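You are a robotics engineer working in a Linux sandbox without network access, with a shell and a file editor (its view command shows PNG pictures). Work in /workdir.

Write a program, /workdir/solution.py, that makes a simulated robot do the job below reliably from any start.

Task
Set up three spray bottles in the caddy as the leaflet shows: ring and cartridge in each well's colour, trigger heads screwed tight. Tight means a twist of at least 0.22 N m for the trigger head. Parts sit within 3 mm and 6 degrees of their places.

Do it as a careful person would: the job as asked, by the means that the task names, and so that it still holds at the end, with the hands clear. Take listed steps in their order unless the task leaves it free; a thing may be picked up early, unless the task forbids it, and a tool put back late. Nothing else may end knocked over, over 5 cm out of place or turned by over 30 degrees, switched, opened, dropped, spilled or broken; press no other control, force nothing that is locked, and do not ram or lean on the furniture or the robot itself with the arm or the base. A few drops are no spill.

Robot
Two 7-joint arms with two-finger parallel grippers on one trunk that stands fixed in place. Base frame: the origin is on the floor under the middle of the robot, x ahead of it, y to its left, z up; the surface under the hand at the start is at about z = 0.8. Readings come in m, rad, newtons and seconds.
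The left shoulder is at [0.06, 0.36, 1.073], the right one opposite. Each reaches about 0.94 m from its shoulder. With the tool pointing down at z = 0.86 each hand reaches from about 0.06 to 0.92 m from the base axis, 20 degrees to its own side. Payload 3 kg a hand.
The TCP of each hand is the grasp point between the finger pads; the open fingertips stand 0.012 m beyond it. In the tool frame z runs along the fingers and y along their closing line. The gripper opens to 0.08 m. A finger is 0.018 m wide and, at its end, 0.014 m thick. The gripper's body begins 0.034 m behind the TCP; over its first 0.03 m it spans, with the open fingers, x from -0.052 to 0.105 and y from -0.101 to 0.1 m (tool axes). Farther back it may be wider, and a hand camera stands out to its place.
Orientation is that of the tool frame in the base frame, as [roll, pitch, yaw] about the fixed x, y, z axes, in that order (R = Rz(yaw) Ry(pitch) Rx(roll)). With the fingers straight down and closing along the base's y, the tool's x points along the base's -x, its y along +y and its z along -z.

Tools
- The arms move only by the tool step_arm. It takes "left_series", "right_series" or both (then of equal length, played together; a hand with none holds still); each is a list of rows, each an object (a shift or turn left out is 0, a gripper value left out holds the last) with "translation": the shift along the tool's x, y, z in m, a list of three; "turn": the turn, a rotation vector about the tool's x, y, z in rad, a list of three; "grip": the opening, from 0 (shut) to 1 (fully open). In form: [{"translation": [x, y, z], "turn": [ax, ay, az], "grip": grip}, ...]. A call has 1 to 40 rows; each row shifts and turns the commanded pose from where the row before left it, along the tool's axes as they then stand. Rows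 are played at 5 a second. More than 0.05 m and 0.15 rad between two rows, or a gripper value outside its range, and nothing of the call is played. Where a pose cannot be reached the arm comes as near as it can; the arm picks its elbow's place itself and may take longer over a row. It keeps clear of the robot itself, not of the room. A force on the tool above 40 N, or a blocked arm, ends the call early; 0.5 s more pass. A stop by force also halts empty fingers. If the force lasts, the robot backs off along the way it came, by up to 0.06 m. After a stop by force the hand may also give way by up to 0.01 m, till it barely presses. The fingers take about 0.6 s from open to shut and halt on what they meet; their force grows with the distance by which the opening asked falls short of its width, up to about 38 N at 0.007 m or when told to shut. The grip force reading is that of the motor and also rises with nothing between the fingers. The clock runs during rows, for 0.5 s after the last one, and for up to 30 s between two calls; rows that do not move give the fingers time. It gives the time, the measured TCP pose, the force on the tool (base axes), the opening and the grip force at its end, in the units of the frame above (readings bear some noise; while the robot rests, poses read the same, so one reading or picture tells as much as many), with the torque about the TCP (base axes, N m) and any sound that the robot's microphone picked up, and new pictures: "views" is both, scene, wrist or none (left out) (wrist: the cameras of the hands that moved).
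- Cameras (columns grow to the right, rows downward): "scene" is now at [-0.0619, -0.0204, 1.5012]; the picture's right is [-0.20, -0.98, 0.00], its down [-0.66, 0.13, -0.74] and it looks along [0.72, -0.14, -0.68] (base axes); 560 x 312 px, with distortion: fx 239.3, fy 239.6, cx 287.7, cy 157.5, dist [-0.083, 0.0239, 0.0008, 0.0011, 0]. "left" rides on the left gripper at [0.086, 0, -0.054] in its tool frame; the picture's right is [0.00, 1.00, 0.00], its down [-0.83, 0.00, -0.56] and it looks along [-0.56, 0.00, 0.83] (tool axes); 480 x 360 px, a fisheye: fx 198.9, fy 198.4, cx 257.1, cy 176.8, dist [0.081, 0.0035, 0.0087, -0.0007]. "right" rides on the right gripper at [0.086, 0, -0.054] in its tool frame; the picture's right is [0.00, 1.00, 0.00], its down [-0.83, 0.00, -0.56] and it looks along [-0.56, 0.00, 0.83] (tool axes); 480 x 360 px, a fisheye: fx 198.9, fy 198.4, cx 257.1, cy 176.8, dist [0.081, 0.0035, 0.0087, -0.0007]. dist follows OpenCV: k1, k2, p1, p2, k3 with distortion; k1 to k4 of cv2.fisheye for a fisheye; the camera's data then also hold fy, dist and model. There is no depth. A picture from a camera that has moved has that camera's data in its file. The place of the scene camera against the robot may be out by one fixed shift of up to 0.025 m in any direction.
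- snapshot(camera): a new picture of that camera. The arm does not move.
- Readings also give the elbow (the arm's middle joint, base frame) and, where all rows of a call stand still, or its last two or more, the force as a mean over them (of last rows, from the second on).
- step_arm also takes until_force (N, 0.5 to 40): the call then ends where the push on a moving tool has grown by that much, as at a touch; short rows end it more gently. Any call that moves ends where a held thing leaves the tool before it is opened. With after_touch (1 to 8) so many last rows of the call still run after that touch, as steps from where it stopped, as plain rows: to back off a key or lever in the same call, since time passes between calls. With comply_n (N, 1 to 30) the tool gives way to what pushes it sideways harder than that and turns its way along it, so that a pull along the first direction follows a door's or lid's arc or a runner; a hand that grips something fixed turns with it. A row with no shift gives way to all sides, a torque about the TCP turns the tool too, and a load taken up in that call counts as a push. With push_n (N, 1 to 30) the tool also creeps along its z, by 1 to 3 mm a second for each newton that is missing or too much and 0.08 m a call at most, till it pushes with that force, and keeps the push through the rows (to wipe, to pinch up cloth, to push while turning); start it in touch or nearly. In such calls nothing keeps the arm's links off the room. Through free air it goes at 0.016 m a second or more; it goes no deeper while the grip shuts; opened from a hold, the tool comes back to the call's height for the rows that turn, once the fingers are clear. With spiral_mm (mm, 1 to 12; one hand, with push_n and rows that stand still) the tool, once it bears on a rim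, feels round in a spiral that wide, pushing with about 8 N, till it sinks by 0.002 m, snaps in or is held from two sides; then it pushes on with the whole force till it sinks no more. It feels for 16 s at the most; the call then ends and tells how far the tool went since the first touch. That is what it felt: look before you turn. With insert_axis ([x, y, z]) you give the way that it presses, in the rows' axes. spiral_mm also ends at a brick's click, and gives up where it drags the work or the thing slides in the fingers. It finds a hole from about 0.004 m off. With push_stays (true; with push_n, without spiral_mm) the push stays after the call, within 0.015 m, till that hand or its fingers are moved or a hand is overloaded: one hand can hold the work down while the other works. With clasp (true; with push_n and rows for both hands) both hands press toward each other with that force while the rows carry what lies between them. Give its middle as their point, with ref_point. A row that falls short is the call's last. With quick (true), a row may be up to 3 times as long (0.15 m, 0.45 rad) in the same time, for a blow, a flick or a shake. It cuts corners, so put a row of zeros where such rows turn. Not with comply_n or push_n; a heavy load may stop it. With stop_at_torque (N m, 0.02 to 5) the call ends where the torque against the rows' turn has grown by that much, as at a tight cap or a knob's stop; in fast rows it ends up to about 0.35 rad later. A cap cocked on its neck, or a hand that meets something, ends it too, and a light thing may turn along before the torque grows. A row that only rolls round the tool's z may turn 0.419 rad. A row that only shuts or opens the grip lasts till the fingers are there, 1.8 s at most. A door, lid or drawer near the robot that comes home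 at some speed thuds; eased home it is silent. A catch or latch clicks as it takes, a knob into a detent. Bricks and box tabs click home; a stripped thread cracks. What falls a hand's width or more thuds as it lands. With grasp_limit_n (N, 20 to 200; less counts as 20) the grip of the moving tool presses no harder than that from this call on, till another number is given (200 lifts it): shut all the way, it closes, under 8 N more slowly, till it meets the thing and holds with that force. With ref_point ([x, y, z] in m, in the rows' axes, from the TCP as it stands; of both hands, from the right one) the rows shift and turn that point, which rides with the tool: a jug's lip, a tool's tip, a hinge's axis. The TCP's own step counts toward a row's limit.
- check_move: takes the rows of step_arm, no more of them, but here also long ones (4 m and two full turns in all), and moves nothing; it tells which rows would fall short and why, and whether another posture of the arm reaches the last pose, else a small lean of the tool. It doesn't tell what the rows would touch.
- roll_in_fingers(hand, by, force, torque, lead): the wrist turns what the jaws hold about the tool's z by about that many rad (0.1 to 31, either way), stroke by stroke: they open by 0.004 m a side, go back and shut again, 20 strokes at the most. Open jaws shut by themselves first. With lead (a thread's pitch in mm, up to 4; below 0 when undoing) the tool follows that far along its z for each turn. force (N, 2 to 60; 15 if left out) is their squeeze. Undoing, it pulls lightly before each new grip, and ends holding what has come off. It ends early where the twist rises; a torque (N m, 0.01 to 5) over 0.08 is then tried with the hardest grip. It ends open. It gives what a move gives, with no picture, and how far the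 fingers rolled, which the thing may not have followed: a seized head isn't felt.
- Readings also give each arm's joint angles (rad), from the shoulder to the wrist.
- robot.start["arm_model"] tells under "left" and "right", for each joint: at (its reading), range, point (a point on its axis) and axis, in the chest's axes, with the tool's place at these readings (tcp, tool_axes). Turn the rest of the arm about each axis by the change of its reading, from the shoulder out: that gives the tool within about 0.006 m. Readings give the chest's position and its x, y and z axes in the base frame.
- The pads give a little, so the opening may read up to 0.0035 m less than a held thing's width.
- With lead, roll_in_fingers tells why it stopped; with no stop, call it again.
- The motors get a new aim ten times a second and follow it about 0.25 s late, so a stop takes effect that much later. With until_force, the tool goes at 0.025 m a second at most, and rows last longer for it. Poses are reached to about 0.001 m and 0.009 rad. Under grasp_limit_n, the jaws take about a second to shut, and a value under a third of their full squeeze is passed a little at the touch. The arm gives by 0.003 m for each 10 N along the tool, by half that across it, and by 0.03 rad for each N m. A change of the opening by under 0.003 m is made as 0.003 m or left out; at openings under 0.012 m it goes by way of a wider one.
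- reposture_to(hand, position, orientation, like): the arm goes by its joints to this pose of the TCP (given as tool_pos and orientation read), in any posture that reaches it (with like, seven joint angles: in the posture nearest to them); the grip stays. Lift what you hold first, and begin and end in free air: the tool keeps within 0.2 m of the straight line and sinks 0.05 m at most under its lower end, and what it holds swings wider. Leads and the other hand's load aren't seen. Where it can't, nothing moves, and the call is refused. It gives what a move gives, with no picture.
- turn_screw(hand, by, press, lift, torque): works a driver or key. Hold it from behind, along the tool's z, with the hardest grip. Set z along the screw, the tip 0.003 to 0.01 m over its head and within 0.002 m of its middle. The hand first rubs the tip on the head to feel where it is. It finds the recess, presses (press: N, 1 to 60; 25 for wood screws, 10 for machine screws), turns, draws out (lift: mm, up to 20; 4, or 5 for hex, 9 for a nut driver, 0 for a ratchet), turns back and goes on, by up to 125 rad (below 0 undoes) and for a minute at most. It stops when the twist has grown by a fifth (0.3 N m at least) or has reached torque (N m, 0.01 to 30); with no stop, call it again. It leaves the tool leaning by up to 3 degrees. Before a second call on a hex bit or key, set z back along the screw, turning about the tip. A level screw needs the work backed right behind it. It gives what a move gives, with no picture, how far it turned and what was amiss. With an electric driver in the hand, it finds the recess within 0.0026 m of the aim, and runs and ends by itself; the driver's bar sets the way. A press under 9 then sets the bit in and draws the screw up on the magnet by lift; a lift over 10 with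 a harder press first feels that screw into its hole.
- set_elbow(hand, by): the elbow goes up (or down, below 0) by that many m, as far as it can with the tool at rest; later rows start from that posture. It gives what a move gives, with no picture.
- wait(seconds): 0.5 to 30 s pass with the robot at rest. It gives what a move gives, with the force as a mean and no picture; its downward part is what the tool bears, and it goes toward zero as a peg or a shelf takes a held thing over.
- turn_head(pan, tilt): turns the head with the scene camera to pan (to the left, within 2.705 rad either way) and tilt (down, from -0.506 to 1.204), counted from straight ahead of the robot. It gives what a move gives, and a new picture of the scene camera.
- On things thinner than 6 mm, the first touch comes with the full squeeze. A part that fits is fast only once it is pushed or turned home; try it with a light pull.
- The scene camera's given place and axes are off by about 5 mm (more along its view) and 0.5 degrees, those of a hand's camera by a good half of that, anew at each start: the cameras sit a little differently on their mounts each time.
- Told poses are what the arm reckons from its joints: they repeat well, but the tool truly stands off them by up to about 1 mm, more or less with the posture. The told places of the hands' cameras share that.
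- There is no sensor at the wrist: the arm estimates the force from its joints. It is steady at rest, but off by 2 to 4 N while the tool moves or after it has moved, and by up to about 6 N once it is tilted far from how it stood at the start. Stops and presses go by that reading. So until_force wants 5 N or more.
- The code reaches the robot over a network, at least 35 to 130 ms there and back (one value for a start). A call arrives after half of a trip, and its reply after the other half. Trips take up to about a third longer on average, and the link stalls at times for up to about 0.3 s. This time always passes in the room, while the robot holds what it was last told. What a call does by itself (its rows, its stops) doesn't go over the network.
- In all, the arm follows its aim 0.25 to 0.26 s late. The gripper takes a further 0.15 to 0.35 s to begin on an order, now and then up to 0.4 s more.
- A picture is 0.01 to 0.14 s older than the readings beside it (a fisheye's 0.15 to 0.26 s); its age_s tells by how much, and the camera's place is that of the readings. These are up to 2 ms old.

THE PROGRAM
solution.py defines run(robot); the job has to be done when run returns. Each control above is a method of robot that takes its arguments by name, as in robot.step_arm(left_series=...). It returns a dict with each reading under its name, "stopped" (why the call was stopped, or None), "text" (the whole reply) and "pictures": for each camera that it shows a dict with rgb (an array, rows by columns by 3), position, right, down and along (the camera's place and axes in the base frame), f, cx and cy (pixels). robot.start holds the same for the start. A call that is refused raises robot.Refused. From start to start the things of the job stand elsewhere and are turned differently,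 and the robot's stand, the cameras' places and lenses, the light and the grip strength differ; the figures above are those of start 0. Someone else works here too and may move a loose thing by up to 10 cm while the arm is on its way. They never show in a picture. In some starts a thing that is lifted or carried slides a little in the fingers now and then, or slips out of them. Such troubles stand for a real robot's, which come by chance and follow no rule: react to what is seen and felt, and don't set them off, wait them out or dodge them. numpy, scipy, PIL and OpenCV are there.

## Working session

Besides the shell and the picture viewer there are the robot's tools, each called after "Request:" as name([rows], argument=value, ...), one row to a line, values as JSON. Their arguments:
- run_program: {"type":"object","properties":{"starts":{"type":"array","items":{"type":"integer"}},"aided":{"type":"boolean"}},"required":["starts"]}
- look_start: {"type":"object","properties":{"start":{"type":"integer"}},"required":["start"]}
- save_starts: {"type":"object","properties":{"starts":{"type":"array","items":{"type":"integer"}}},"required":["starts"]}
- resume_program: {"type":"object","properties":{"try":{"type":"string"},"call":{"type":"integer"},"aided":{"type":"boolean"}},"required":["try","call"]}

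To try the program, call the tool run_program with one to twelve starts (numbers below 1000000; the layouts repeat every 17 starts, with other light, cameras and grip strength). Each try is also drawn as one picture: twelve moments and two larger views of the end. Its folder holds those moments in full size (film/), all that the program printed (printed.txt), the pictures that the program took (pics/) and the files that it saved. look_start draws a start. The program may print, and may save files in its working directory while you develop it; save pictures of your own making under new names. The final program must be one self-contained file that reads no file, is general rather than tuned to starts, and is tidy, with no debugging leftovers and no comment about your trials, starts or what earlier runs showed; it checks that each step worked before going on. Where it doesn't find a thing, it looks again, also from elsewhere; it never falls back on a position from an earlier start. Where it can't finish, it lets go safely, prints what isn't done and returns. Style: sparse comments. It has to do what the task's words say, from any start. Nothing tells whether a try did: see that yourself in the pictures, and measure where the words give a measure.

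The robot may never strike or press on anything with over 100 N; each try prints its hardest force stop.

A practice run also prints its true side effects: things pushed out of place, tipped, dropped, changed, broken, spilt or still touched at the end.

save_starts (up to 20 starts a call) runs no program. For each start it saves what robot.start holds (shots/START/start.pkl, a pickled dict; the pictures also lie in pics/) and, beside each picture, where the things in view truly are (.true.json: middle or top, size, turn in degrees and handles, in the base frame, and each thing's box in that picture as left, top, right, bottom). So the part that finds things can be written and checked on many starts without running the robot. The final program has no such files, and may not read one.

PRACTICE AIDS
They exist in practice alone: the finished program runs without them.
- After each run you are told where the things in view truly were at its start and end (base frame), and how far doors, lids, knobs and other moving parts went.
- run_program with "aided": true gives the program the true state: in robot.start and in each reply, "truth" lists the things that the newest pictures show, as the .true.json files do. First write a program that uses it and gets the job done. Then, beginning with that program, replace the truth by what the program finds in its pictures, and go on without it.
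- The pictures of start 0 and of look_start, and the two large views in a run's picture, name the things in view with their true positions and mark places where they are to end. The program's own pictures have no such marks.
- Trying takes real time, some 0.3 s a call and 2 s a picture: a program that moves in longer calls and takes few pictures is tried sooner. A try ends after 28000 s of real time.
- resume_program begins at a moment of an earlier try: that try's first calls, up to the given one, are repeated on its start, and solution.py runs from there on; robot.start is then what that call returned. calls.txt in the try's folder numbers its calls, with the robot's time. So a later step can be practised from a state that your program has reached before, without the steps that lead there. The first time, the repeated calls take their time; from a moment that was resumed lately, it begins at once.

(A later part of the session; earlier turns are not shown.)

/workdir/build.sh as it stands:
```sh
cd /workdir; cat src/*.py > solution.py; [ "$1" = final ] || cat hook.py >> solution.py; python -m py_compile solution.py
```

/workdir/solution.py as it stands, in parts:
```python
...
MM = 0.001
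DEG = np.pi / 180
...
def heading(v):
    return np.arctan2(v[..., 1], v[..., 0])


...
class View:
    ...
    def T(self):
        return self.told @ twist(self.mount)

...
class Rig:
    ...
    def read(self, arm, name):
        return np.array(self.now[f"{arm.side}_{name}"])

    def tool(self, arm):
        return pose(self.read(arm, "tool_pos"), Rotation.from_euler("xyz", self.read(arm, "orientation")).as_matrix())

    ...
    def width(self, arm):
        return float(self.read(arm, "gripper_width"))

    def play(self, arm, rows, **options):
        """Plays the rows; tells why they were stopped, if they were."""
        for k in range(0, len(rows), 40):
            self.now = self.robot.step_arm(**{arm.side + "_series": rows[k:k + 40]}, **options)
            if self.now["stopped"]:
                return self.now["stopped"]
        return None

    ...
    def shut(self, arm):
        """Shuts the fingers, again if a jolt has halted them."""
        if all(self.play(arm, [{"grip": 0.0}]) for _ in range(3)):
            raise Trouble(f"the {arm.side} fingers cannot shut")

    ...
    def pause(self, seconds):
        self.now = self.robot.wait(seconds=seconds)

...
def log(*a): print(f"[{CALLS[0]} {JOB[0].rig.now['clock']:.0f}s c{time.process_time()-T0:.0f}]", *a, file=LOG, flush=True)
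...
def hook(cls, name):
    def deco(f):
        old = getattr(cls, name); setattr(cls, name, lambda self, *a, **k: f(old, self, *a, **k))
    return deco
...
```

```bash
cd /workdir; grep "SQ\|SCREW\|twist\|tighten\|TROUBLE\|track head\|slide off" runs/050_start220/log.txt | cut -c1-260
```

```text
[252 499s c1]   track head #0 s0.66 d[-0.9 -1.9] 0.8 err[-1.2  0.5 -1.3] tilt 0/0 yaw -105.0
[265 530s c2]   SCREW from -106.1 z0.9786 j7 -0.86
[266 534s c2]   twist 160 z0.9773 tq 0.02 w18.3
[269 546s c2]   twist 180 z0.9716 tq 0.01 w21.1
[272 557s c2]   twist 180 z0.9692 tq 0.11 w21.1
[275 565s c2]   twist 60 z0.9681 tq 0.10 w21.1
[276 570s c2]   twist 47 z0.9678 tq -0.14 w21.1
[279 573s c2]   tighten True steps 3 tq 0.67
[281 575s c2]   SQ tight yaw 162.0 z 967.1 tq 0.57 f [-3.3 -1.3  8.4] [('bottle', -7.0, [0.585, -0.13, 0.873]), ('r head', -99.0, [0.572, -0.128, 0.903]), (' caddy', -90.0, [0.585, -0.13, 0.833])]
[284 579s c2]   SQ back yaw 175.3 z 967.3 tq -0.14 f [-2.3 -0.5  3.7] [('bottle', -2.0, [0.585, -0.129, 0.873]), ('r head', -86.0, [0.572, -0.13, 0.903]), (' caddy', -90.0, [0.585, -0.13, 0.833])]
[285 580s c2]   SQ step yaw 173.7 tq 0.08
[286 581s c2]   SQ step yaw 171.7 tq 0.06
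[287 582s c2]   SQ step yaw 169.6 tq 0.07
[288 584s c2]   SQ step yaw 167.5 tq 0.07
[289 585s c2]   SQ step yaw 165.6 tq -0.03
[290 586s c2]   SQ step yaw 164.1 tq 0.21
[291 587s c2]   SQ step yaw 162.8 tq 0.67
[292 588s c2]   SQ step yaw 161.4 tq 0.89
[294 590s c2]   SQ again yaw 161.2 z 966.7 tq 0.80 f [-2.9 -0.3  9.7] [('bottle', -8.0, [0.585, -0.129, 0.873]), ('r head', -99.0, [0.572, -0.127, 0.903]), (' caddy', -90.0, [0.585, -0.129, 0.833])]
[297 594s c2]   SQ back yaw 174.7 z 967.1 tq -0.09 f [-0.7  0.7  3.7] [('bottle', -2.0, [0.585, -0.129, 0.873]), ('r head', -86.0, [0.572, -0.13, 0.903]), (' caddy', -90.0, [0.585, -0.129, 0.833])]
[297 594s c2]   SCREWED to -5.3
[301 600s c2]   track head #3 s0.67 d[ 0.5 -0.6] 4.4 err[ 0.1  0.  -1.7] tilt 0/0 yaw -86.0
[301 600s c2]   track head #3 s0.68 d[-0.  0.] -0.0 err[ 0.1  0.  -1.7] tilt 0/0 yaw -86.0
[306 615s c11]   track head #4 s0.87 d[-0.2 -1.1] -0.2 err[ 0.3 -1.   0.1] tilt 102/101 yaw -28.0
[315 635s c11]   slide off [0.1 0.5 2. ] [-0.   0.1  0. ] [-0.6 -1.4  4.5]
[317 640s c11]   slide off [-0.4 -0.4 -2.7] [0. 0. 0.] [-0.7  0.3 -0.3]
[319 641s c11]   track head #6 s0.85 d[-1.   0.7] 0.9 err[-1.3 -0.3  0. ] tilt 101/101 yaw -142.0
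[322 645s c12]   track head #7 s0.86 d[-0.1  0.2] 0.0 err[-1.4 -0.1 -0. ] tilt 101/101 yaw -142.0
[331 666s c13]   slide off [-0.2 -0.4  7.3] [0.4 0.  0. ] [-2.6 -1.2 -0.5]
[344 690s c15]   track head #11 s0.54 d[0.9 1.6] -1.3 err[ 0.3  2.4 -1.3] tilt 0/0 yaw -104.0
[350 700s c15]   track head #12 s0.69 d[-0.4 -1.8] 1.9 err[-0.1  0.7 -1.3] tilt 0/0 yaw -104.0
[362 730s c16]   slide off [ 0.4 -0.2  1.6] [ 0.1 -0.   0.2] [-1.  -0.1  3.2]
[362 730s c16]   SCREW from -105.8 z0.9779 j7 -1.04
[363 734s c16]   twist 171 z0.9762 tq -0.07 w19.1
[366 745s c16]   twist 180 z0.9708 tq 0.05 w21.1
[369 755s c16]   twist 179 z0.9693 tq 0.01 w21.1
[372 763s c16]   twist 32 z0.9694 tq -0.12 w21.1
[373 764s c16]   tighten False steps 1 tq -0.01
[374 765s c16]   twist 18 z0.9687 tq 0.12 w21.1
[375 769s c16]   twist 46 z0.9687 tq 0.17 w21.1
[377 771s c16]   tighten True steps 2 tq 0.71
[379 773s c16]   SQ tight yaw 162.1 z 967.9 tq 0.60 f [-4.  -2.   9.2] [('bottle', 83.0, [0.586, -0.229, 0.873]), ('r head', -99.0, [0.573, -0.227, 0.903]), (' caddy', -90.0, [0.586, -0.129, 0.833])]
[382 777s c17]   SQ back yaw 175.9 z 968.3 tq -0.04 f [ 0.2 -2.2  3.7] [('bottle', 89.0, [0.586, -0.23, 0.874]), ('r head', -85.0, [0.573, -0.231, 0.903]), (' caddy', -90.0, [0.586, -0.129, 0.833])]
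[382 777s c17]   SCREWED to -3.7
[386 783s c17]   track head #15 s0.62 d[ 1.2 -1.6] 5.6 err[-0.1 -0.1 -1.8] tilt 0/0 yaw -85.0
[386 783s c17]   track head #15 s0.62 d[ 0. -0.] 0.1 err[-0.1 -0.1 -1.8] tilt 0/0 yaw -85.0
[392 799s c23]   track head #16 s0.74 d[ 0.5 -0.3] 0.0 err[-0.7  0.2  0.4] tilt 102/101 yaw -110.0
[400 819s c23]   slide off [-0.9 -0.7  2. ] [-0.1 -0.1 -0.4] [-2.1  1.3  3.5]
[404 825s c23]   track head #18 s0.71 d[-0.9 -1.2] 0.5 err[-0.3 -0.5 -0. ] tilt 101/101 yaw -164.0
[408 830s c24]   track head #19 s0.82 d[-0.7 -0.3] -0.7 err[-1.  -0.8 -0. ] tilt 101/101 yaw -164.0
[426 867s c26]   track head #22 s0.57 d[0.6 1.9] 0.7 err[-0.2  1.7 -1.3] tilt 0/0 yaw -103.0
[432 877s c26]   track head #23 s0.71 d[-0.7 -1.7] 1.0 err[-0.9 -0.1 -1.3] tilt 0/0 yaw -103.0
[445 909s c27]   slide off [-0.4  0.7  1.7] [ 0.  -0.1  0.3] [-0.3  0.6  4.3]
[445 909s c27]   SCREW from -105.7 z0.9779 j7 -0.70
[446 912s c27]   twist 152 z0.9765 tq -0.14 w19.1
[449 925s c27]   twist 179 z0.9706 tq -0.06 w21.1
[452 935s c27]   twist 180 z0.9683 tq 0.02 w21.1
[455 944s c27]   twist 48 z0.9685 tq -0.03 w21.1
[457 946s c27]   tighten False steps 2 tq 0.05
[458 947s c27]   twist 22 z0.9676 tq -0.03 w21.1
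[459 952s c27]   twist 38 z0.9674 tq 0.17 w21.1
[460 953s c27]   tighten True steps 1 tq 0.46
[462 955s c27]   SQ tight yaw 170.1 z 966.7 tq 0.42 f [-3.4 -0.6  8.7] [('bottle', 84.0, [0.587, -0.029, 0.873]), ('r head', -92.0, [0.574, -0.028, 0.903]), (' caddy', -90.0, [0.586, -0.129, 0.833])]
[465 959s c27]   SQ back yaw -175.5 z 967.2 tq 0.08 f [ 0.  -1.6  2. ] [('bottle', 90.0, [0.587, -0.03, 0.874]), ('r head', -78.0, [0.574, -0.032, 0.903]), (' caddy', -90.0, [0.586, -0.129, 0.833])]
[465 959s c27]   SCREWED to 4.7
[469 965s c27]   track head #26 s0.35 d[2.  0.2] -0.5 err[ 0.4  3.3 -1.6] tilt 0/0 yaw -78.0
[469 965s c27]   track head #26 s0.35 d[2.  0.2] -0.5 err[ 0.4  3.3 -1.6] tilt 0/0 yaw -78.0
[469 965s c27] TROUBLE the head is not where it was put
```

```bash
cd /workdir; cat > ex/sq.py <<'E'

class Done(BaseException): pass
@hook(Job, "square_up")
def _(old, self, arm):
    rig = self.rig
    def st(tag):
        rig.pause(1.0); T = rig.tool(arm); r = rig.robot.snapshot(camera="scene")
        tr = {t["name"][-4:]: t["yaw"] for t in r.get("truth") or [] if t["name"] in ("square bottle", "trigger head") and np.linalg.norm(np.array(t["centre"][:2]) - T[:2, 3]) < 0.03}
        log("  SQ", tag, f"yaw {heading(T[:3,0])/DEG%360:.1f} z {T[2,3]*1000:.1f} tq {rig.read(arm,'torque')[2]:.2f} f {rig.read(arm,'wrist_force')} w {rig.width(arm)*1000:.1f}", tr, tr.get("head", 0) - tr.get("ttle", 0))
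    def back(n):
        for k in range(n):
            rig.play(arm, [{"turn": [0, 0, -1.5 * DEG]}, {}]); st("back")
    def fwd(goal):
        for k in range(20):
            rig.play(arm, [{"turn": [0, 0, 1.7 * DEG]}, {}, {}], push_n=10); st("fwd")
            if rig.read(arm, "torque")[2] > goal: break
    st("tight"); back(2); rig.play(arm, [{"translation": [0, 0, -5 * MM]}, {}]); st("lifted"); back(12)
    fwd(0.9)
    rig.play(arm, [{"grip": 0.5}, {}, {}]); st("open"); rig.pause(10); st("open"); rig.shut(arm); st("shut"); back(18)
    raise Done()
_run = run
def run(robot):
    try: _run(robot)
    except Done: pass
E
sh build.sh && cat ex/sq.py >> solution.py
```

```text
(no output)
```

Request:
resume_program(try="049_start220", call=246, aided=true)

```text
start 220: the program ran to its end; ended at 725 s after 187 calls; force stops 0; side effects: caddy head2 is still touched; picture: runs/051_start220/film.png
truly, at the start (base frame, m): square bottle middle [0.495, 0.008, 0.87], turned 96.0 degrees; red code ring middle [0.451, -0.38, 0.815], turned -73.0 degrees; red refill cartridge middle [0.66, -0.091, 0.836], turned -175.0 degrees; square bottle middle [0.714, 0.146, 0.87], turned 108.0 degrees; blue code ring middle [0.753, -0.506, 0.818], turned 120.0 degrees; blue refill cartridge middle [0.465, -0.273, 0.836], turned 122.0 degrees; square bottle middle [0.491, 0.176, 0.87], turned 7.0 degrees; green code ring middle [0.734, -0.413, 0.818], turned 163.0 degrees; green refill cartridge middle [0.482, -0.216, 0.836], turned -149.0 degrees; trigger head middle [0.683, -0.216, 0.836], turned -110.0 degrees; trigger head middle [0.591, 0.125, 0.836], turned -28.0 degrees; trigger head middle [0.62, -0.371, 0.836], turned 166.0 degrees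; bottle caddy middle [0.585, -0.13, 0.833], turned -90.0 degrees; bottle caddy board middle [0.62, -0.13, 0.863], turned -90.0 degrees; bottle caddy leaflet middle [0.604, 0.539, 0.933], turned -93.0 degrees; sponge middle [0.89, -0.21, 0.816]
truly, at the end (base frame, m): square bottle middle [0.594, -0.228, 0.874], turned 95.0 degrees; red code ring middle [0.578, -0.029, 0.908], turned 56.0 degrees; red refill cartridge middle [0.578, -0.029, 0.911], turned 111.0 degrees; square bottle middle [0.578, -0.029, 0.874], turned 94.0 degrees; blue code ring middle [0.587, -0.129, 0.908], turned -180.0 degrees; blue refill cartridge middle [0.587, -0.129, 0.91], turned 60.0 degrees; square bottle middle [0.587, -0.13, 0.873], turned 4.0 degrees; green code ring middle [0.593, -0.228, 0.908], turned -102.0 degrees; green refill cartridge middle [0.594, -0.228, 0.911], turned 176.0 degrees; trigger head middle [0.688, -0.214, 0.836], turned -109.0 degrees; trigger head middle [0.592, 0.126, 0.836], turned -28.0 degrees; trigger head middle [0.574, -0.134, 0.903], turned -71.0 degrees; bottle caddy middle [0.586, -0.129, 0.833], turned -86.0 degrees; bottle caddy board middle [0.62, -0.13, 0.863], turned -90.0 degrees; sponge middle [0.89, -0.21, 0.816]; nail brush middle [0.9, -0.34, 0.817], turned -20.0 degrees
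truly, parts that move: kitchen cleaner trigger turns from 0 (shut) to 20 (open) degrees: -0 at the start, -0 to -0 on the way, -0 at the end
```

```bash
cd /workdir; grep "SQ\|SCREW\|twist\|tighten\|TROUBLE\|stop:" runs/051_start220/log.txt | cut -c1-150
```

```text
[265 530s c1]   SCREW from -105.9 z0.9779 j7 -0.86
[266 534s c1]   twist 161 z0.9764 tq -0.03 w19.1
[269 546s c1]   twist 180 z0.9719 tq 0.03 w21.1
[272 558s c1]   twist 180 z0.9690 tq 0.13 w21.1
[275 564s c1]   stop: step_arm stopped in row 4 (right hand): the torque grew by the amount asked; the commanded pose is 
[275 566s c1]   twist 32 z0.9689 tq -0.03 w21.1
[277 568s c1]   tighten False steps 2 tq -0.07
[278 570s c1]   twist 28 z0.9669 tq -0.01 w21.1
[279 570s c2]   stop: step_arm stopped in row 16 (right hand): the torque grew by the amount asked; the commanded pose is
[279 574s c2]   twist 42 z0.9666 tq 0.06 w21.1
[281 577s c2]   tighten True steps 2 tq 0.46
[283 578s c2]   SQ tight yaw 165.2 z 965.8 tq 0.41 f [-2.  -0.3  9.2] w 21.1 {'ttle': -6.0, 'head': -97.0} -91.0
[286 581s c2]   SQ back yaw 166.0 z 965.8 tq 0.17 f [-1.6  0.5  6.8] w 21.1 {'ttle': -6.0, 'head': -96.0} -90.0
[289 584s c2]   SQ back yaw 167.2 z 966.0 tq 0.12 f [-3.3  0.4  8. ] w 21.1 {'ttle': -5.0, 'head': -95.0} -90.0
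[292 586s c2]   SQ lifted yaw 167.2 z 967.0 tq 0.09 f [-1.7  0.6  1.5] w 21.1 {'ttle': -5.0, 'head': -95.0} -90.0
[295 589s c2]   SQ back yaw 168.6 z 967.3 tq 0.12 f [-1.5  0.5  2.1] w 21.1 {'ttle': -4.0, 'head': -94.0} -90.0
[298 592s c2]   SQ back yaw 170.1 z 967.5 tq 0.11 f [-1.   0.6  2.3] w 21.1 {'ttle': -2.0, 'head': -92.0} -90.0
[301 594s c2]   SQ back yaw 171.4 z 967.3 tq 0.10 f [-0.9 -0.2  0.6] w 21.1 {'ttle': -1.0, 'head': -91.0} -90.0
[304 597s c2]   SQ back yaw 173.3 z 967.0 tq 0.07 f [-0.7 -0.4 -0.2] w 21.1 {'ttle': 1.0, 'head': -89.0} -90.0
[307 600s c2]   SQ back yaw 174.8 z 967.3 tq -0.04 f [-0.6 -0.8  0.2] w 21.1 {'ttle': 2.0, 'head': -88.0} -90.0
[310 602s c2]   SQ back yaw 176.1 z 967.5 tq -0.06 f [-1.1  1.6 -0.5] w 21.1 {'ttle': 4.0, 'head': -86.0} -90.0
[313 605s c2]   SQ back yaw 177.4 z 967.0 tq -0.13 f [-0.5  0.9  1.4] w 21.1 {'ttle': 5.0, 'head': -85.0} -90.0
[316 608s c2]   SQ back yaw 178.7 z 967.5 tq -0.20 f [-2.4 -0.6  1.4] w 21.1 {'ttle': 6.0, 'head': -84.0} -90.0
[319 610s c2]   SQ back yaw 180.3 z 967.3 tq -0.24 f [-2.5  0.3  0. ] w 21.1 {'ttle': 7.0, 'head': -83.0} -90.0
[322 613s c2]   SQ back yaw 181.8 z 967.4 tq -0.28 f [-2.6  1.3  1.3] w 21.1 {'ttle': 8.0, 'head': -81.0} -89.0
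[325 616s c2]   SQ back yaw 183.2 z 967.3 tq -0.24 f [-3.9 -2.8  3.5] w 21.1 {'ttle': 10.0, 'head': -80.0} -90.0
[328 618s c2]   SQ back yaw 185.0 z 967.2 tq -0.19 f [-2.2 -1.1  5.2] w 21.1 {'ttle': 11.0, 'head': -79.0} -90.0
[331 621s c2]   SQ fwd yaw 183.7 z 966.2 tq -0.04 f [-1.7 -1.6  6.8] w 21.1 {'ttle': 9.0, 'head': -80.0} -89.0
[334 624s c2]   SQ fwd yaw 182.0 z 965.9 tq -0.02 f [-4.2 -3.4 10.5] w 21.1 {'ttle': 9.0, 'head': -82.0} -91.0
[337 627s c2]   SQ fwd yaw 180.2 z 966.0 tq -0.11 f [-3.7 -3.6 15.7] w 21.1 {'ttle': 7.0, 'head': -83.0} -90.0
[340 630s c2]   SQ fwd yaw 178.3 z 966.0 tq 0.00 f [-1.8 -1.5  8.4] w 21.1 {'ttle': 5.0, 'head': -85.0} -90.0
[343 633s c2]   SQ fwd yaw 176.9 z 966.0 tq -0.04 f [ 0.3 -1.   6.8] w 21.1 {'ttle': 4.0, 'head': -87.0} -91.0
[346 636s c2]   SQ fwd yaw 175.1 z 966.0 tq -0.14 f [ 1.5 -2.8  6.9] w 21.1 {'ttle': 2.0, 'head': -88.0} -90.0
[349 638s c2]   SQ fwd yaw 173.7 z 965.9 tq -0.06 f [-3.9 -2.2  8.9] w 21.1 {'ttle': 1.0, 'head': -90.0} -91.0
[352 641s c2]   SQ fwd yaw 172.1 z 965.9 tq 0.20 f [-2.  -2.6  8. ] w 21.1 {'ttle': 0.0, 'head': -91.0} -91.0
[355 644s c2]   SQ fwd yaw 170.9 z 965.8 tq 0.36 f [-3.1 -2.5  8.4] w 21.1 {'ttle': -1.0, 'head': -91.0} -90.0
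[358 647s c2]   SQ fwd yaw 169.4 z 965.6 tq 0.54 f [-3.8 -5.2 12.5] w 21.1 {'ttle': -1.0, 'head': -92.0} -91.0
[361 650s c2]   SQ fwd yaw 168.1 z 965.7 tq 0.67 f [-4.3 -3.5  9.7] w 21.5 {'ttle': -2.0, 'head': -93.0} -91.0
[364 653s c2]   SQ fwd yaw 166.6 z 965.7 tq 0.75 f [-4.6 -2.4  9.2] w 21.5 {'ttle': -2.0, 'head': -93.0} -91.0
[367 656s c2]   SQ fwd yaw 164.9 z 965.6 tq 0.90 f [-3.4 -1.5 10.3] w 21.8 {'ttle': -3.0, 'head': -94.0} -91.0
[370 659s c2]   SQ fwd yaw 163.6 z 965.6 tq 1.10 f [-3.1 -1.2  8.8] w 22.2 {'ttle': -4.0, 'head': -94.0} -90.0
[373 662s c2]   SQ open yaw 164.3 z 966.0 tq -0.07 f [-0.2 -0.6 -2. ] w 39.8 {'ttle': -1.0, 'head': -91.0} -90.0
[376 674s c2]   SQ open yaw 164.3 z 966.0 tq -0.08 f [-0.2 -0.6 -2. ] w 39.8 {'ttle': -1.0, 'head': -91.0} -90.0
[379 677s c2]   SQ shut yaw 165.1 z 966.0 tq 0.42 f [-0.5 -0.6 -1.3] w 22.2 {'ttle': -2.0, 'head': -92.0} -90.0
[382 680s c2]   SQ back yaw 166.3 z 964.9 tq 0.39 f [-3.3 -2.1  8.2] w 21.8 {'ttle': -2.0, 'head': -92.0} -90.0
[385 683s c2]   SQ back yaw 167.7 z 964.7 tq 0.19 f [-3.8  0.7  8. ] w 21.5 {'ttle': -1.0, 'head': -92.0} -91.0
[388 685s c2]   SQ back yaw 168.9 z 964.7 tq 0.10 f [-3.1  0.   8.3] w 21.5 {'ttle': -1.0, 'head': -92.0} -91.0
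[391 688s c2]   SQ back yaw 170.2 z 964.6 tq 0.07 f [-1.8 -0.4  6.7] w 21.5 {'ttle': -1.0, 'head': -91.0} -90.0
[394 691s c2]   SQ back yaw 171.8 z 964.6 tq -0.02 f [-2.1  0.3  8.6] w 21.5 {'ttle': 0.0, 'head': -89.0} -89.0
[397 693s c2]   SQ back yaw 173.5 z 964.6 tq -0.09 f [-4.8 -1.5 16.9] w 21.1 {'ttle': 0.0, 'head': -88.0} -88.0
[400 696s c2]   SQ back yaw 174.7 z 964.6 tq -0.17 f [0.7 0.3 4.5] w 21.1 {'ttle': 1.0, 'head': -87.0} -88.0
[403 699s c2]   SQ back yaw 176.3 z 964.6 tq -0.03 f [-2.1 -0.4 12.1] w 21.1 {'ttle': 1.0, 'head': -85.0} -86.0
[406 701s c2]   SQ back yaw 177.6 z 964.6 tq -0.03 f [-1.3  0.7  7.9] w 21.1 {'ttle': 2.0, 'head': -84.0} -86.0
[409 704s c2]   SQ back yaw 179.3 z 964.6 tq -0.02 f [-3.  -0.5  5.6] w 21.1 {'ttle': 2.0, 'head': -83.0} -85.0
[412 707s c2]   SQ back yaw 181.0 z 964.7 tq -0.04 f [-0.5  0.7  4.5] w 21.1 {'ttle': 2.0, 'head': -81.0} -83.0
[415 709s c2]   SQ back yaw 182.2 z 964.6 tq -0.03 f [-1.3 -0.7  8.5] w 21.1 {'ttle': 3.0, 'head': -80.0} -83.0
[418 712s c2]   SQ back yaw 183.6 z 964.7 tq -0.07 f [-0.1 -1.2  5.7] w 21.1 {'ttle': 3.0, 'head': -78.0} -81.0
[421 715s c2]   SQ back yaw 185.1 z 964.7 tq -0.03 f [-1.2 -0.4  4.5] w 21.1 {'ttle': 3.0, 'head': -77.0} -80.0
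[424 717s c2]   SQ back yaw 186.6 z 964.7 tq 0.07 f [-0.7 -0.9  6.4] w 21.1 {'ttle': 4.0, 'head': -76.0} -80.0
[427 720s c2]   SQ back yaw 188.3 z 964.6 tq -0.03 f [-0.9 -1.6  7.8] w 21.1 {'ttle': 4.0, 'head': -74.0} -78.0
[430 723s c2]   SQ back yaw 189.7 z 964.7 tq -0.01 f [ 0.2 -1.   9.5] w 21.1 {'ttle': 4.0, 'head': -73.0} -77.0
[433 725s c2]   SQ back yaw 191.2 z 964.7 tq -0.03 f [-1.  -1.7  8.1] w 21.1 {'ttle': 4.0, 'head': -71.0} -75.0
```

```bash
cd /workdir; cp src_049/*.py src/
sed -n 1,40p runs/049_start225/log.txt | cut -c1-210; grep -n -B8 -A12 "TROUBLE the green" runs/049_start228/log.txt | cut -c1-200; cat sh.py; cat mont.py
```

```text
[46 68s c17] FOUND hH[156   5]t100:0.77 hH[ -4 371]t105:0.77 bR[  56 -166]t0:0.76 gC[ 124 -263]t0:0.76 bC[ -44 -371]t0:0.74 rC[-127 -332]t0:0.74 rR[-155 -189]t0:0.73 gR[  20 -372]t0:0.73 hH[-114  -14]t101:0.73 
[46 68s c32] PLAN head [156   5  23] -> mat [  28 -150   39] right cost 39 rough True w12 o27 z146 tilt 9/13
[51 108s c33]   track head #11 s0.65 d[0.5 0.3] 0.5 err[-0.   0.2  0.1] tilt 100/100 yaw -179.0
[54 110s c33]   track head #12 s0.67 d[0.4 0. ] 0.7 err[-0.1 -0.1  0.1] tilt 100/100 yaw -179.0
[57 118s c34]   stop: step_arm stopped in row 4 (right hand): F; the 
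[57 121s c34]   slide off [  41.9   -6.1 -134.8] [-0.1 -0.1 -0.4] [2.8 0.3 1. ]
[57 121s c34] TROUBLE the right hand was stopped or lost its part on the way up
[59 122s c36]   stop: step_arm stopped in row 3 (right hand): F; the 
[59 125s c36]   slide off [  44.6    0.6 -128.5] [-0.2  0.  -0.1] [5.  0.8 0.2]
[60 125s c37]   stop: step_arm stopped in row 3 (right hand): F; the 
[60 128s c37]   slide off [  44.5    0.5 -128.8] [ 0.1 -0.2 -0.1] [ 6.1  2.6 -0.4]
[62 130s c37]   stop: step_arm stopped in row 1 (right hand): F; the 
[62 131s c37]   slide off [ 0.8 -0.3 16.5] [-0.2  0.1 -0.2] [6.7 0.2 0.8]
[64 140s c37]   slide off [-1.9 -0.5 -0.2] [0. 0. 0.] [-0.2  0.1 -0.7]
[79 162s c40] FOUND hH[ -4 371]t105:0.77 bR[  56 -167]t0:0.80 gC[ 124 -263]t0:0.76 bC[ -44 -371]t0:0.74 rC[-127 -332]t0:0.74 rR[-155 -189]t0:0.73 gR[  20 -371]t0:0.73 hH[-114  -14]t101:0.73 bB[ -5 232]t0:0.70 b
[79 162s c58] PLAN head [156   4  20] -> mat [-114 -147   39] right cost 37 rough True w12 o24 z147 tilt 13/13
[87 195s c58]   track head #17 s0.79 d[ 0.2 -0.4] -0.0 err[ 0.4 -0.6  0.5] tilt 95/95 yaw -134.0
[90 203s c59]   stop: step_arm stopped in row 2 (right hand): F; the 
[90 206s c59]   slide off [  43.9   -7.6 -128.2] [-0.   0.  -0.1] [0.  0.  0.6]
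[90 206s c59] TROUBLE the right hand was stopped or lost its part on the way up
[92 207s c61]   stop: step_arm stopped in row 3 (right hand): F; the 
[92 210s c61]   slide off [  44.    -7.4 -128.6] [0. 0. 0.] [0.4 0.  0. ]
[93 210s c62]   stop: step_arm stopped in row 3 (right hand): F; the 
[93 213s c62]   slide off [  44.2   -7.6 -129. ] [-0.1  0.  -0.2] [ 1.4 -0.5 -1.4]
[95 214s c62]   stop: step_arm stopped in row 1 (right hand): F; the 
[95 216s c62]   slide off [ 0.4 -0.4 15.8] [ 0.1 -0.3 -0.1] [ 1.6 -0.5  0. ]
[111 238s c65] FOUND hH[ -4 372]t105:0.77 bR[  56 -167]t0:0.79 gC[ 124 -263]t0:0.76 bC[ -44 -371]t0:0.74 rC[-127 -332]t0:0.74 rR[-155 -189]t0:0.73 gR[  20 -371]t0:0.73 hH[-114  -14]t101:0.73 bB[ -6 232]t0:0.70 
[111 238s c80] PLAN head [154   8  25] -> mat [ 125 -308   39] right cost 72 rough True w59 o73 z127 tilt 13/12
[117 263s c80]   track head #22 s0.79 d[ 0.2 -0.2] 0.0 err[-0.2 -0.3  0.9] tilt 102/101 yaw 169.0
[118 270s c80]   slide off [-1.4  0.2 -1.2] [ 0.1  0.  -0. ] [ 0.7 -1.4 -0.6]
[121 287s c82]   slide off [ 2.3  0.2 -1.1] [0. 0. 0.] [-0.1 -2.  -0.1]
[127 297s c82]   slide off [-1.1 -0.2  1.4] [-0.5  0.3 -0.4] [-1.1 -1.4  2. ]
[127 297s c82]   enter left -0.6 w58.8 err[ 0.6 -1.1 -1.9] tilt 101/102 yaw 165.0
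[131 306s c82]   track head #24 s0.74 d[-2.3  0.6] 0.8 err[-0.2 -0.3  0. ] tilt 101/101 yaw 158.0
[131 306s c83] PLAN bottle [-121  185   58] -> well [ -35 -100    4] right cost 1 rough False w49 o66 z82 tilt 0/0
[137 312s c83]   track bottle #25 s0.67 d[ 0.6 -0.2] 0.0 err[ 0.3 -0.3 -0.4] tilt 0/0 yaw 77.0
[143 324s c83]   track caddy #26 s0.83 d[0.4 0.1] -0.1 err[ 0.4 -0.5 -1.3] tilt 0/0 yaw -90.0
[146 331s c83]   slide off [ 0.1 -0.2  4.1] [0.1 0.  0.1] [-4.  -0.6  8.9]
[146 331s c83]   enter left 3.6 w45.9 err[ 0.8 -0.8  3.2] tilt 0/0 yaw 90.0
[148 336s c83]   slide off [-0.9  0.2 -4.7] [0. 0. 0.] [-0.4  1.2 -0.9]
44-[176 345s c41] PLAN red cartridge [-135 -309   24] -> well [-35  99  89] right cost 2 rough False w28 o42 z48 tilt 0/0
45-[179 349s c41]   track red cartridge #32 s0.76 d[-1.1 -0.5] -0.0 err[-1.3 -0.2  0.3] tilt 0/0 yaw -49.0
46-[186 363s c42]   track caddy #33 s0.74 d[0.2 0.2] 0.2 err[-0.6 -0.  -1. ] tilt 0/0 yaw -90.0
47-[186 363s c42]   track red ring #33 s0.65 d[ 0.1 -0.1] -0.0 err[-0.2 -0.4  1. ] tilt 0/0 yaw -5.0
48-[189 370s c42]   enter left -1.0 w26.0 err[-0.6  0.3 -0.2] tilt 0/0 yaw -63.0
49-[193 376s c42]   track red cartridge #34 s0.69 d[0.3 0.4] 0.0 err[ 0.1  0.6 -0.1] tilt 0/0 yaw -63.0
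50-[193 376s c42] PLAN green cartridge [  98 -418    0] -> well [ -36 -100   89] right cost 9 rough False w28 o42 z49 tilt 13/75
51-[197 383s c42]   track green cartridge #35 s0.46 d[0.5 3. ] -1.3 err[-0.   2.3 -0.4] tilt 88/86 yaw -171.0
52:[197 383s c42] TROUBLE the green cartridge is no longer where it was
53-[212 408s c43] FOUND hH[ 82 -35]t102:0.78 hH[-146   43]t102:0.79 hH[ 159 -134]t103:0.76 gC[  98 -417]t84:0.63 missing [] fixed 2
54-[212 408s c43] PLAN green cartridge [  98 -417   -1] -> well [ -36 -100   88] right cost 12 rough False w28 o42 z49 tilt 9/75
55-[219 422s c44]   track green cartridge #40 s0.65 d[-0.3 -0.8] 0.4 err[-0.5  0.8 -0.6] tilt 84/86 yaw -171.0
56-[228 440s c44]   track caddy #41 s0.75 d[0.2 1.2] -0.2 err[-0.3  1.2 -1. ] tilt 0/0 yaw -90.0
57-[228 440s c44]   track green ring #41 s0.73 d[ 0.8 -2. ] 0.0 err[-0.2 -0.6  0.9] tilt 0/0 yaw -91.0
58-[231 447s c44]   enter left -0.4 w26.0 err[ 0.1  0.4 -0.4] tilt 0/3 yaw 90.0
59-[235 453s c44]   track green cartridge #42 s0.29 d[0.3 1.3] -0.0 err[ 0.6  0.5 -0.2] tilt 0/0 yaw 89.0
60:[235 453s c44] TROUBLE the green cartridge is not where it was put
61-[252 481s c46] FOUND hH[ 83 -34]t101:0.77 hH[-146   44]t102:0.79 hH[ 160 -134]t103:0.76 missing [] fixed 2
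62-[252 481s c47] PLAN head [ 160 -134   26] -> post [ 115 -120    4] right cost 18 rough False w36 o45 z103 tilt 23/80
63-[257 490s c47]   track head #47 s0.75 d[ 0.7 -0.7] -0.5 err[-0.3 -1.   1.4] tilt 103/101 yaw -100.0
64-[266 512s c49]   grip #48 w34.7 s0.79 tube 0.91 [0.3 1.2 3.6] [-0.2  1.3 -0.6] err[0.4 0.2 0.5] tilt 2/2 yaw -105.0
65-[266 512s c49]   track post #48 s0.62 d[-0.1 -0. ] -0.0 
66-[272 528s c49]   enter left -0.2 w34.7 err[0.4 0.2 0.5] tilt 2/2 yaw -105.0
67-[276 535s c49]   track head #50 s0.64 d[0.3 1.3] -1.8 err[ 0.   1.8 -0.8] tilt 0/0 yaw -106.0
68-[276 535s c49] PLAN head [ 103 -115   81] -> well [-35   0  18] right cost 1 rough False w21 o44 z149 tilt 0/0
69-[284 547s c49]   track head #51 s0.66 d[-0.1 -1.7] 0.6 err[-0.   0.1 -0.8] tilt 0/0 yaw -106.0
70-[290 562s c50]   grip #52 w18.3 s0.61 tube 0.93 [-0.2 -0.3 -0.1] [ 0.1 -0.2  0. ] err[-0.1 -0.2 -0.6] tilt 0/0 yaw 169.0
71-[290 562s c50]   track caddy #52 s0.76 d[0.6 0.5] 0.1 err[ 0.2  0.5 -1.1] tilt 0/0 yaw -90.0
72-[290 562s c50]   track blue cartridge #52 s0.87 d[-0.6 -0.4] 0.0 err[ 0.1  0.  -0.2] tilt 0/0 yaw -177.0
from dev import *
import sys
def show(run,ids,out='v/a.png',k=1.4,over=True,cols=3,crop=None):
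    ims=[]
    for i in ids:
        v=shot(run,i); B=([v.scene.board]+v.scene.bodies()+([v.held] if v.held else [])) if (over and v.scene) else []
        im=draw(v,B,k=k,crop=crop); cv2.putText(im,f'#{i}',(4,16),0,.6,(255,255,0),2); ims.append(im)
    while len(ims)%cols: ims.append(0*ims[0])
    cv2.imwrite(out,np.vstack([np.hstack(ims[r:r+cols]) for r in range(0,len(ims),cols)])[...,::-1])
if __name__=='__main__':
    a=sys.argv; ids=[int(x) for x in a[2].split(',')]; show(a[1],ids,k=float(a[3]) if len(a)>3 else 1.4,over=(len(a)<5 or a[4]=='1'),cols=min(len(ids),int(a[5]) if len(a)>5 else 2))
import sys,cv2,numpy as np,glob
run=sys.argv[1]; ids=[int(x) for x in sys.argv[2].split(',')]; k=float(sys.argv[3]) if len(sys.argv)>3 else 1; cols=int(sys.argv[4]) if len(sys.argv)>4 else 3
crop=[int(x) for x in sys.argv[5].split(',')] if len(sys.argv)>5 else None
d=glob.glob(f'runs/{run}*')[0]; ims=[]
for i in ids:
    im=cv2.imread(glob.glob(f'{d}/pics/{i:03d}_*.png')[0])
    if crop: im=im[crop[1]:crop[3],crop[0]:crop[2]]
    im=cv2.resize(im,None,fx=k,fy=k,interpolation=cv2.INTER_CUBIC); im=(255*(im/255.)**0.75).astype(np.uint8); cv2.putText(im,f'#{i}',(4,16),0,.6,(0,255,255),2); ims.append(im)
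while len(ims)%cols: ims.append(0*ims[0])
cv2.imwrite('v/a.png',np.vstack([np.hstack(ims[r:r+cols]) for r in range(0,len(ims),cols)]))
```

```bash
cd /workdir; python sh.py 049_start225 12,13,17,22 1.2 0 2; cp v/a.png v/b.png; python sh.py 049_start225 56,57,58,59 1.2 0 2
```

```text
(no output)
```

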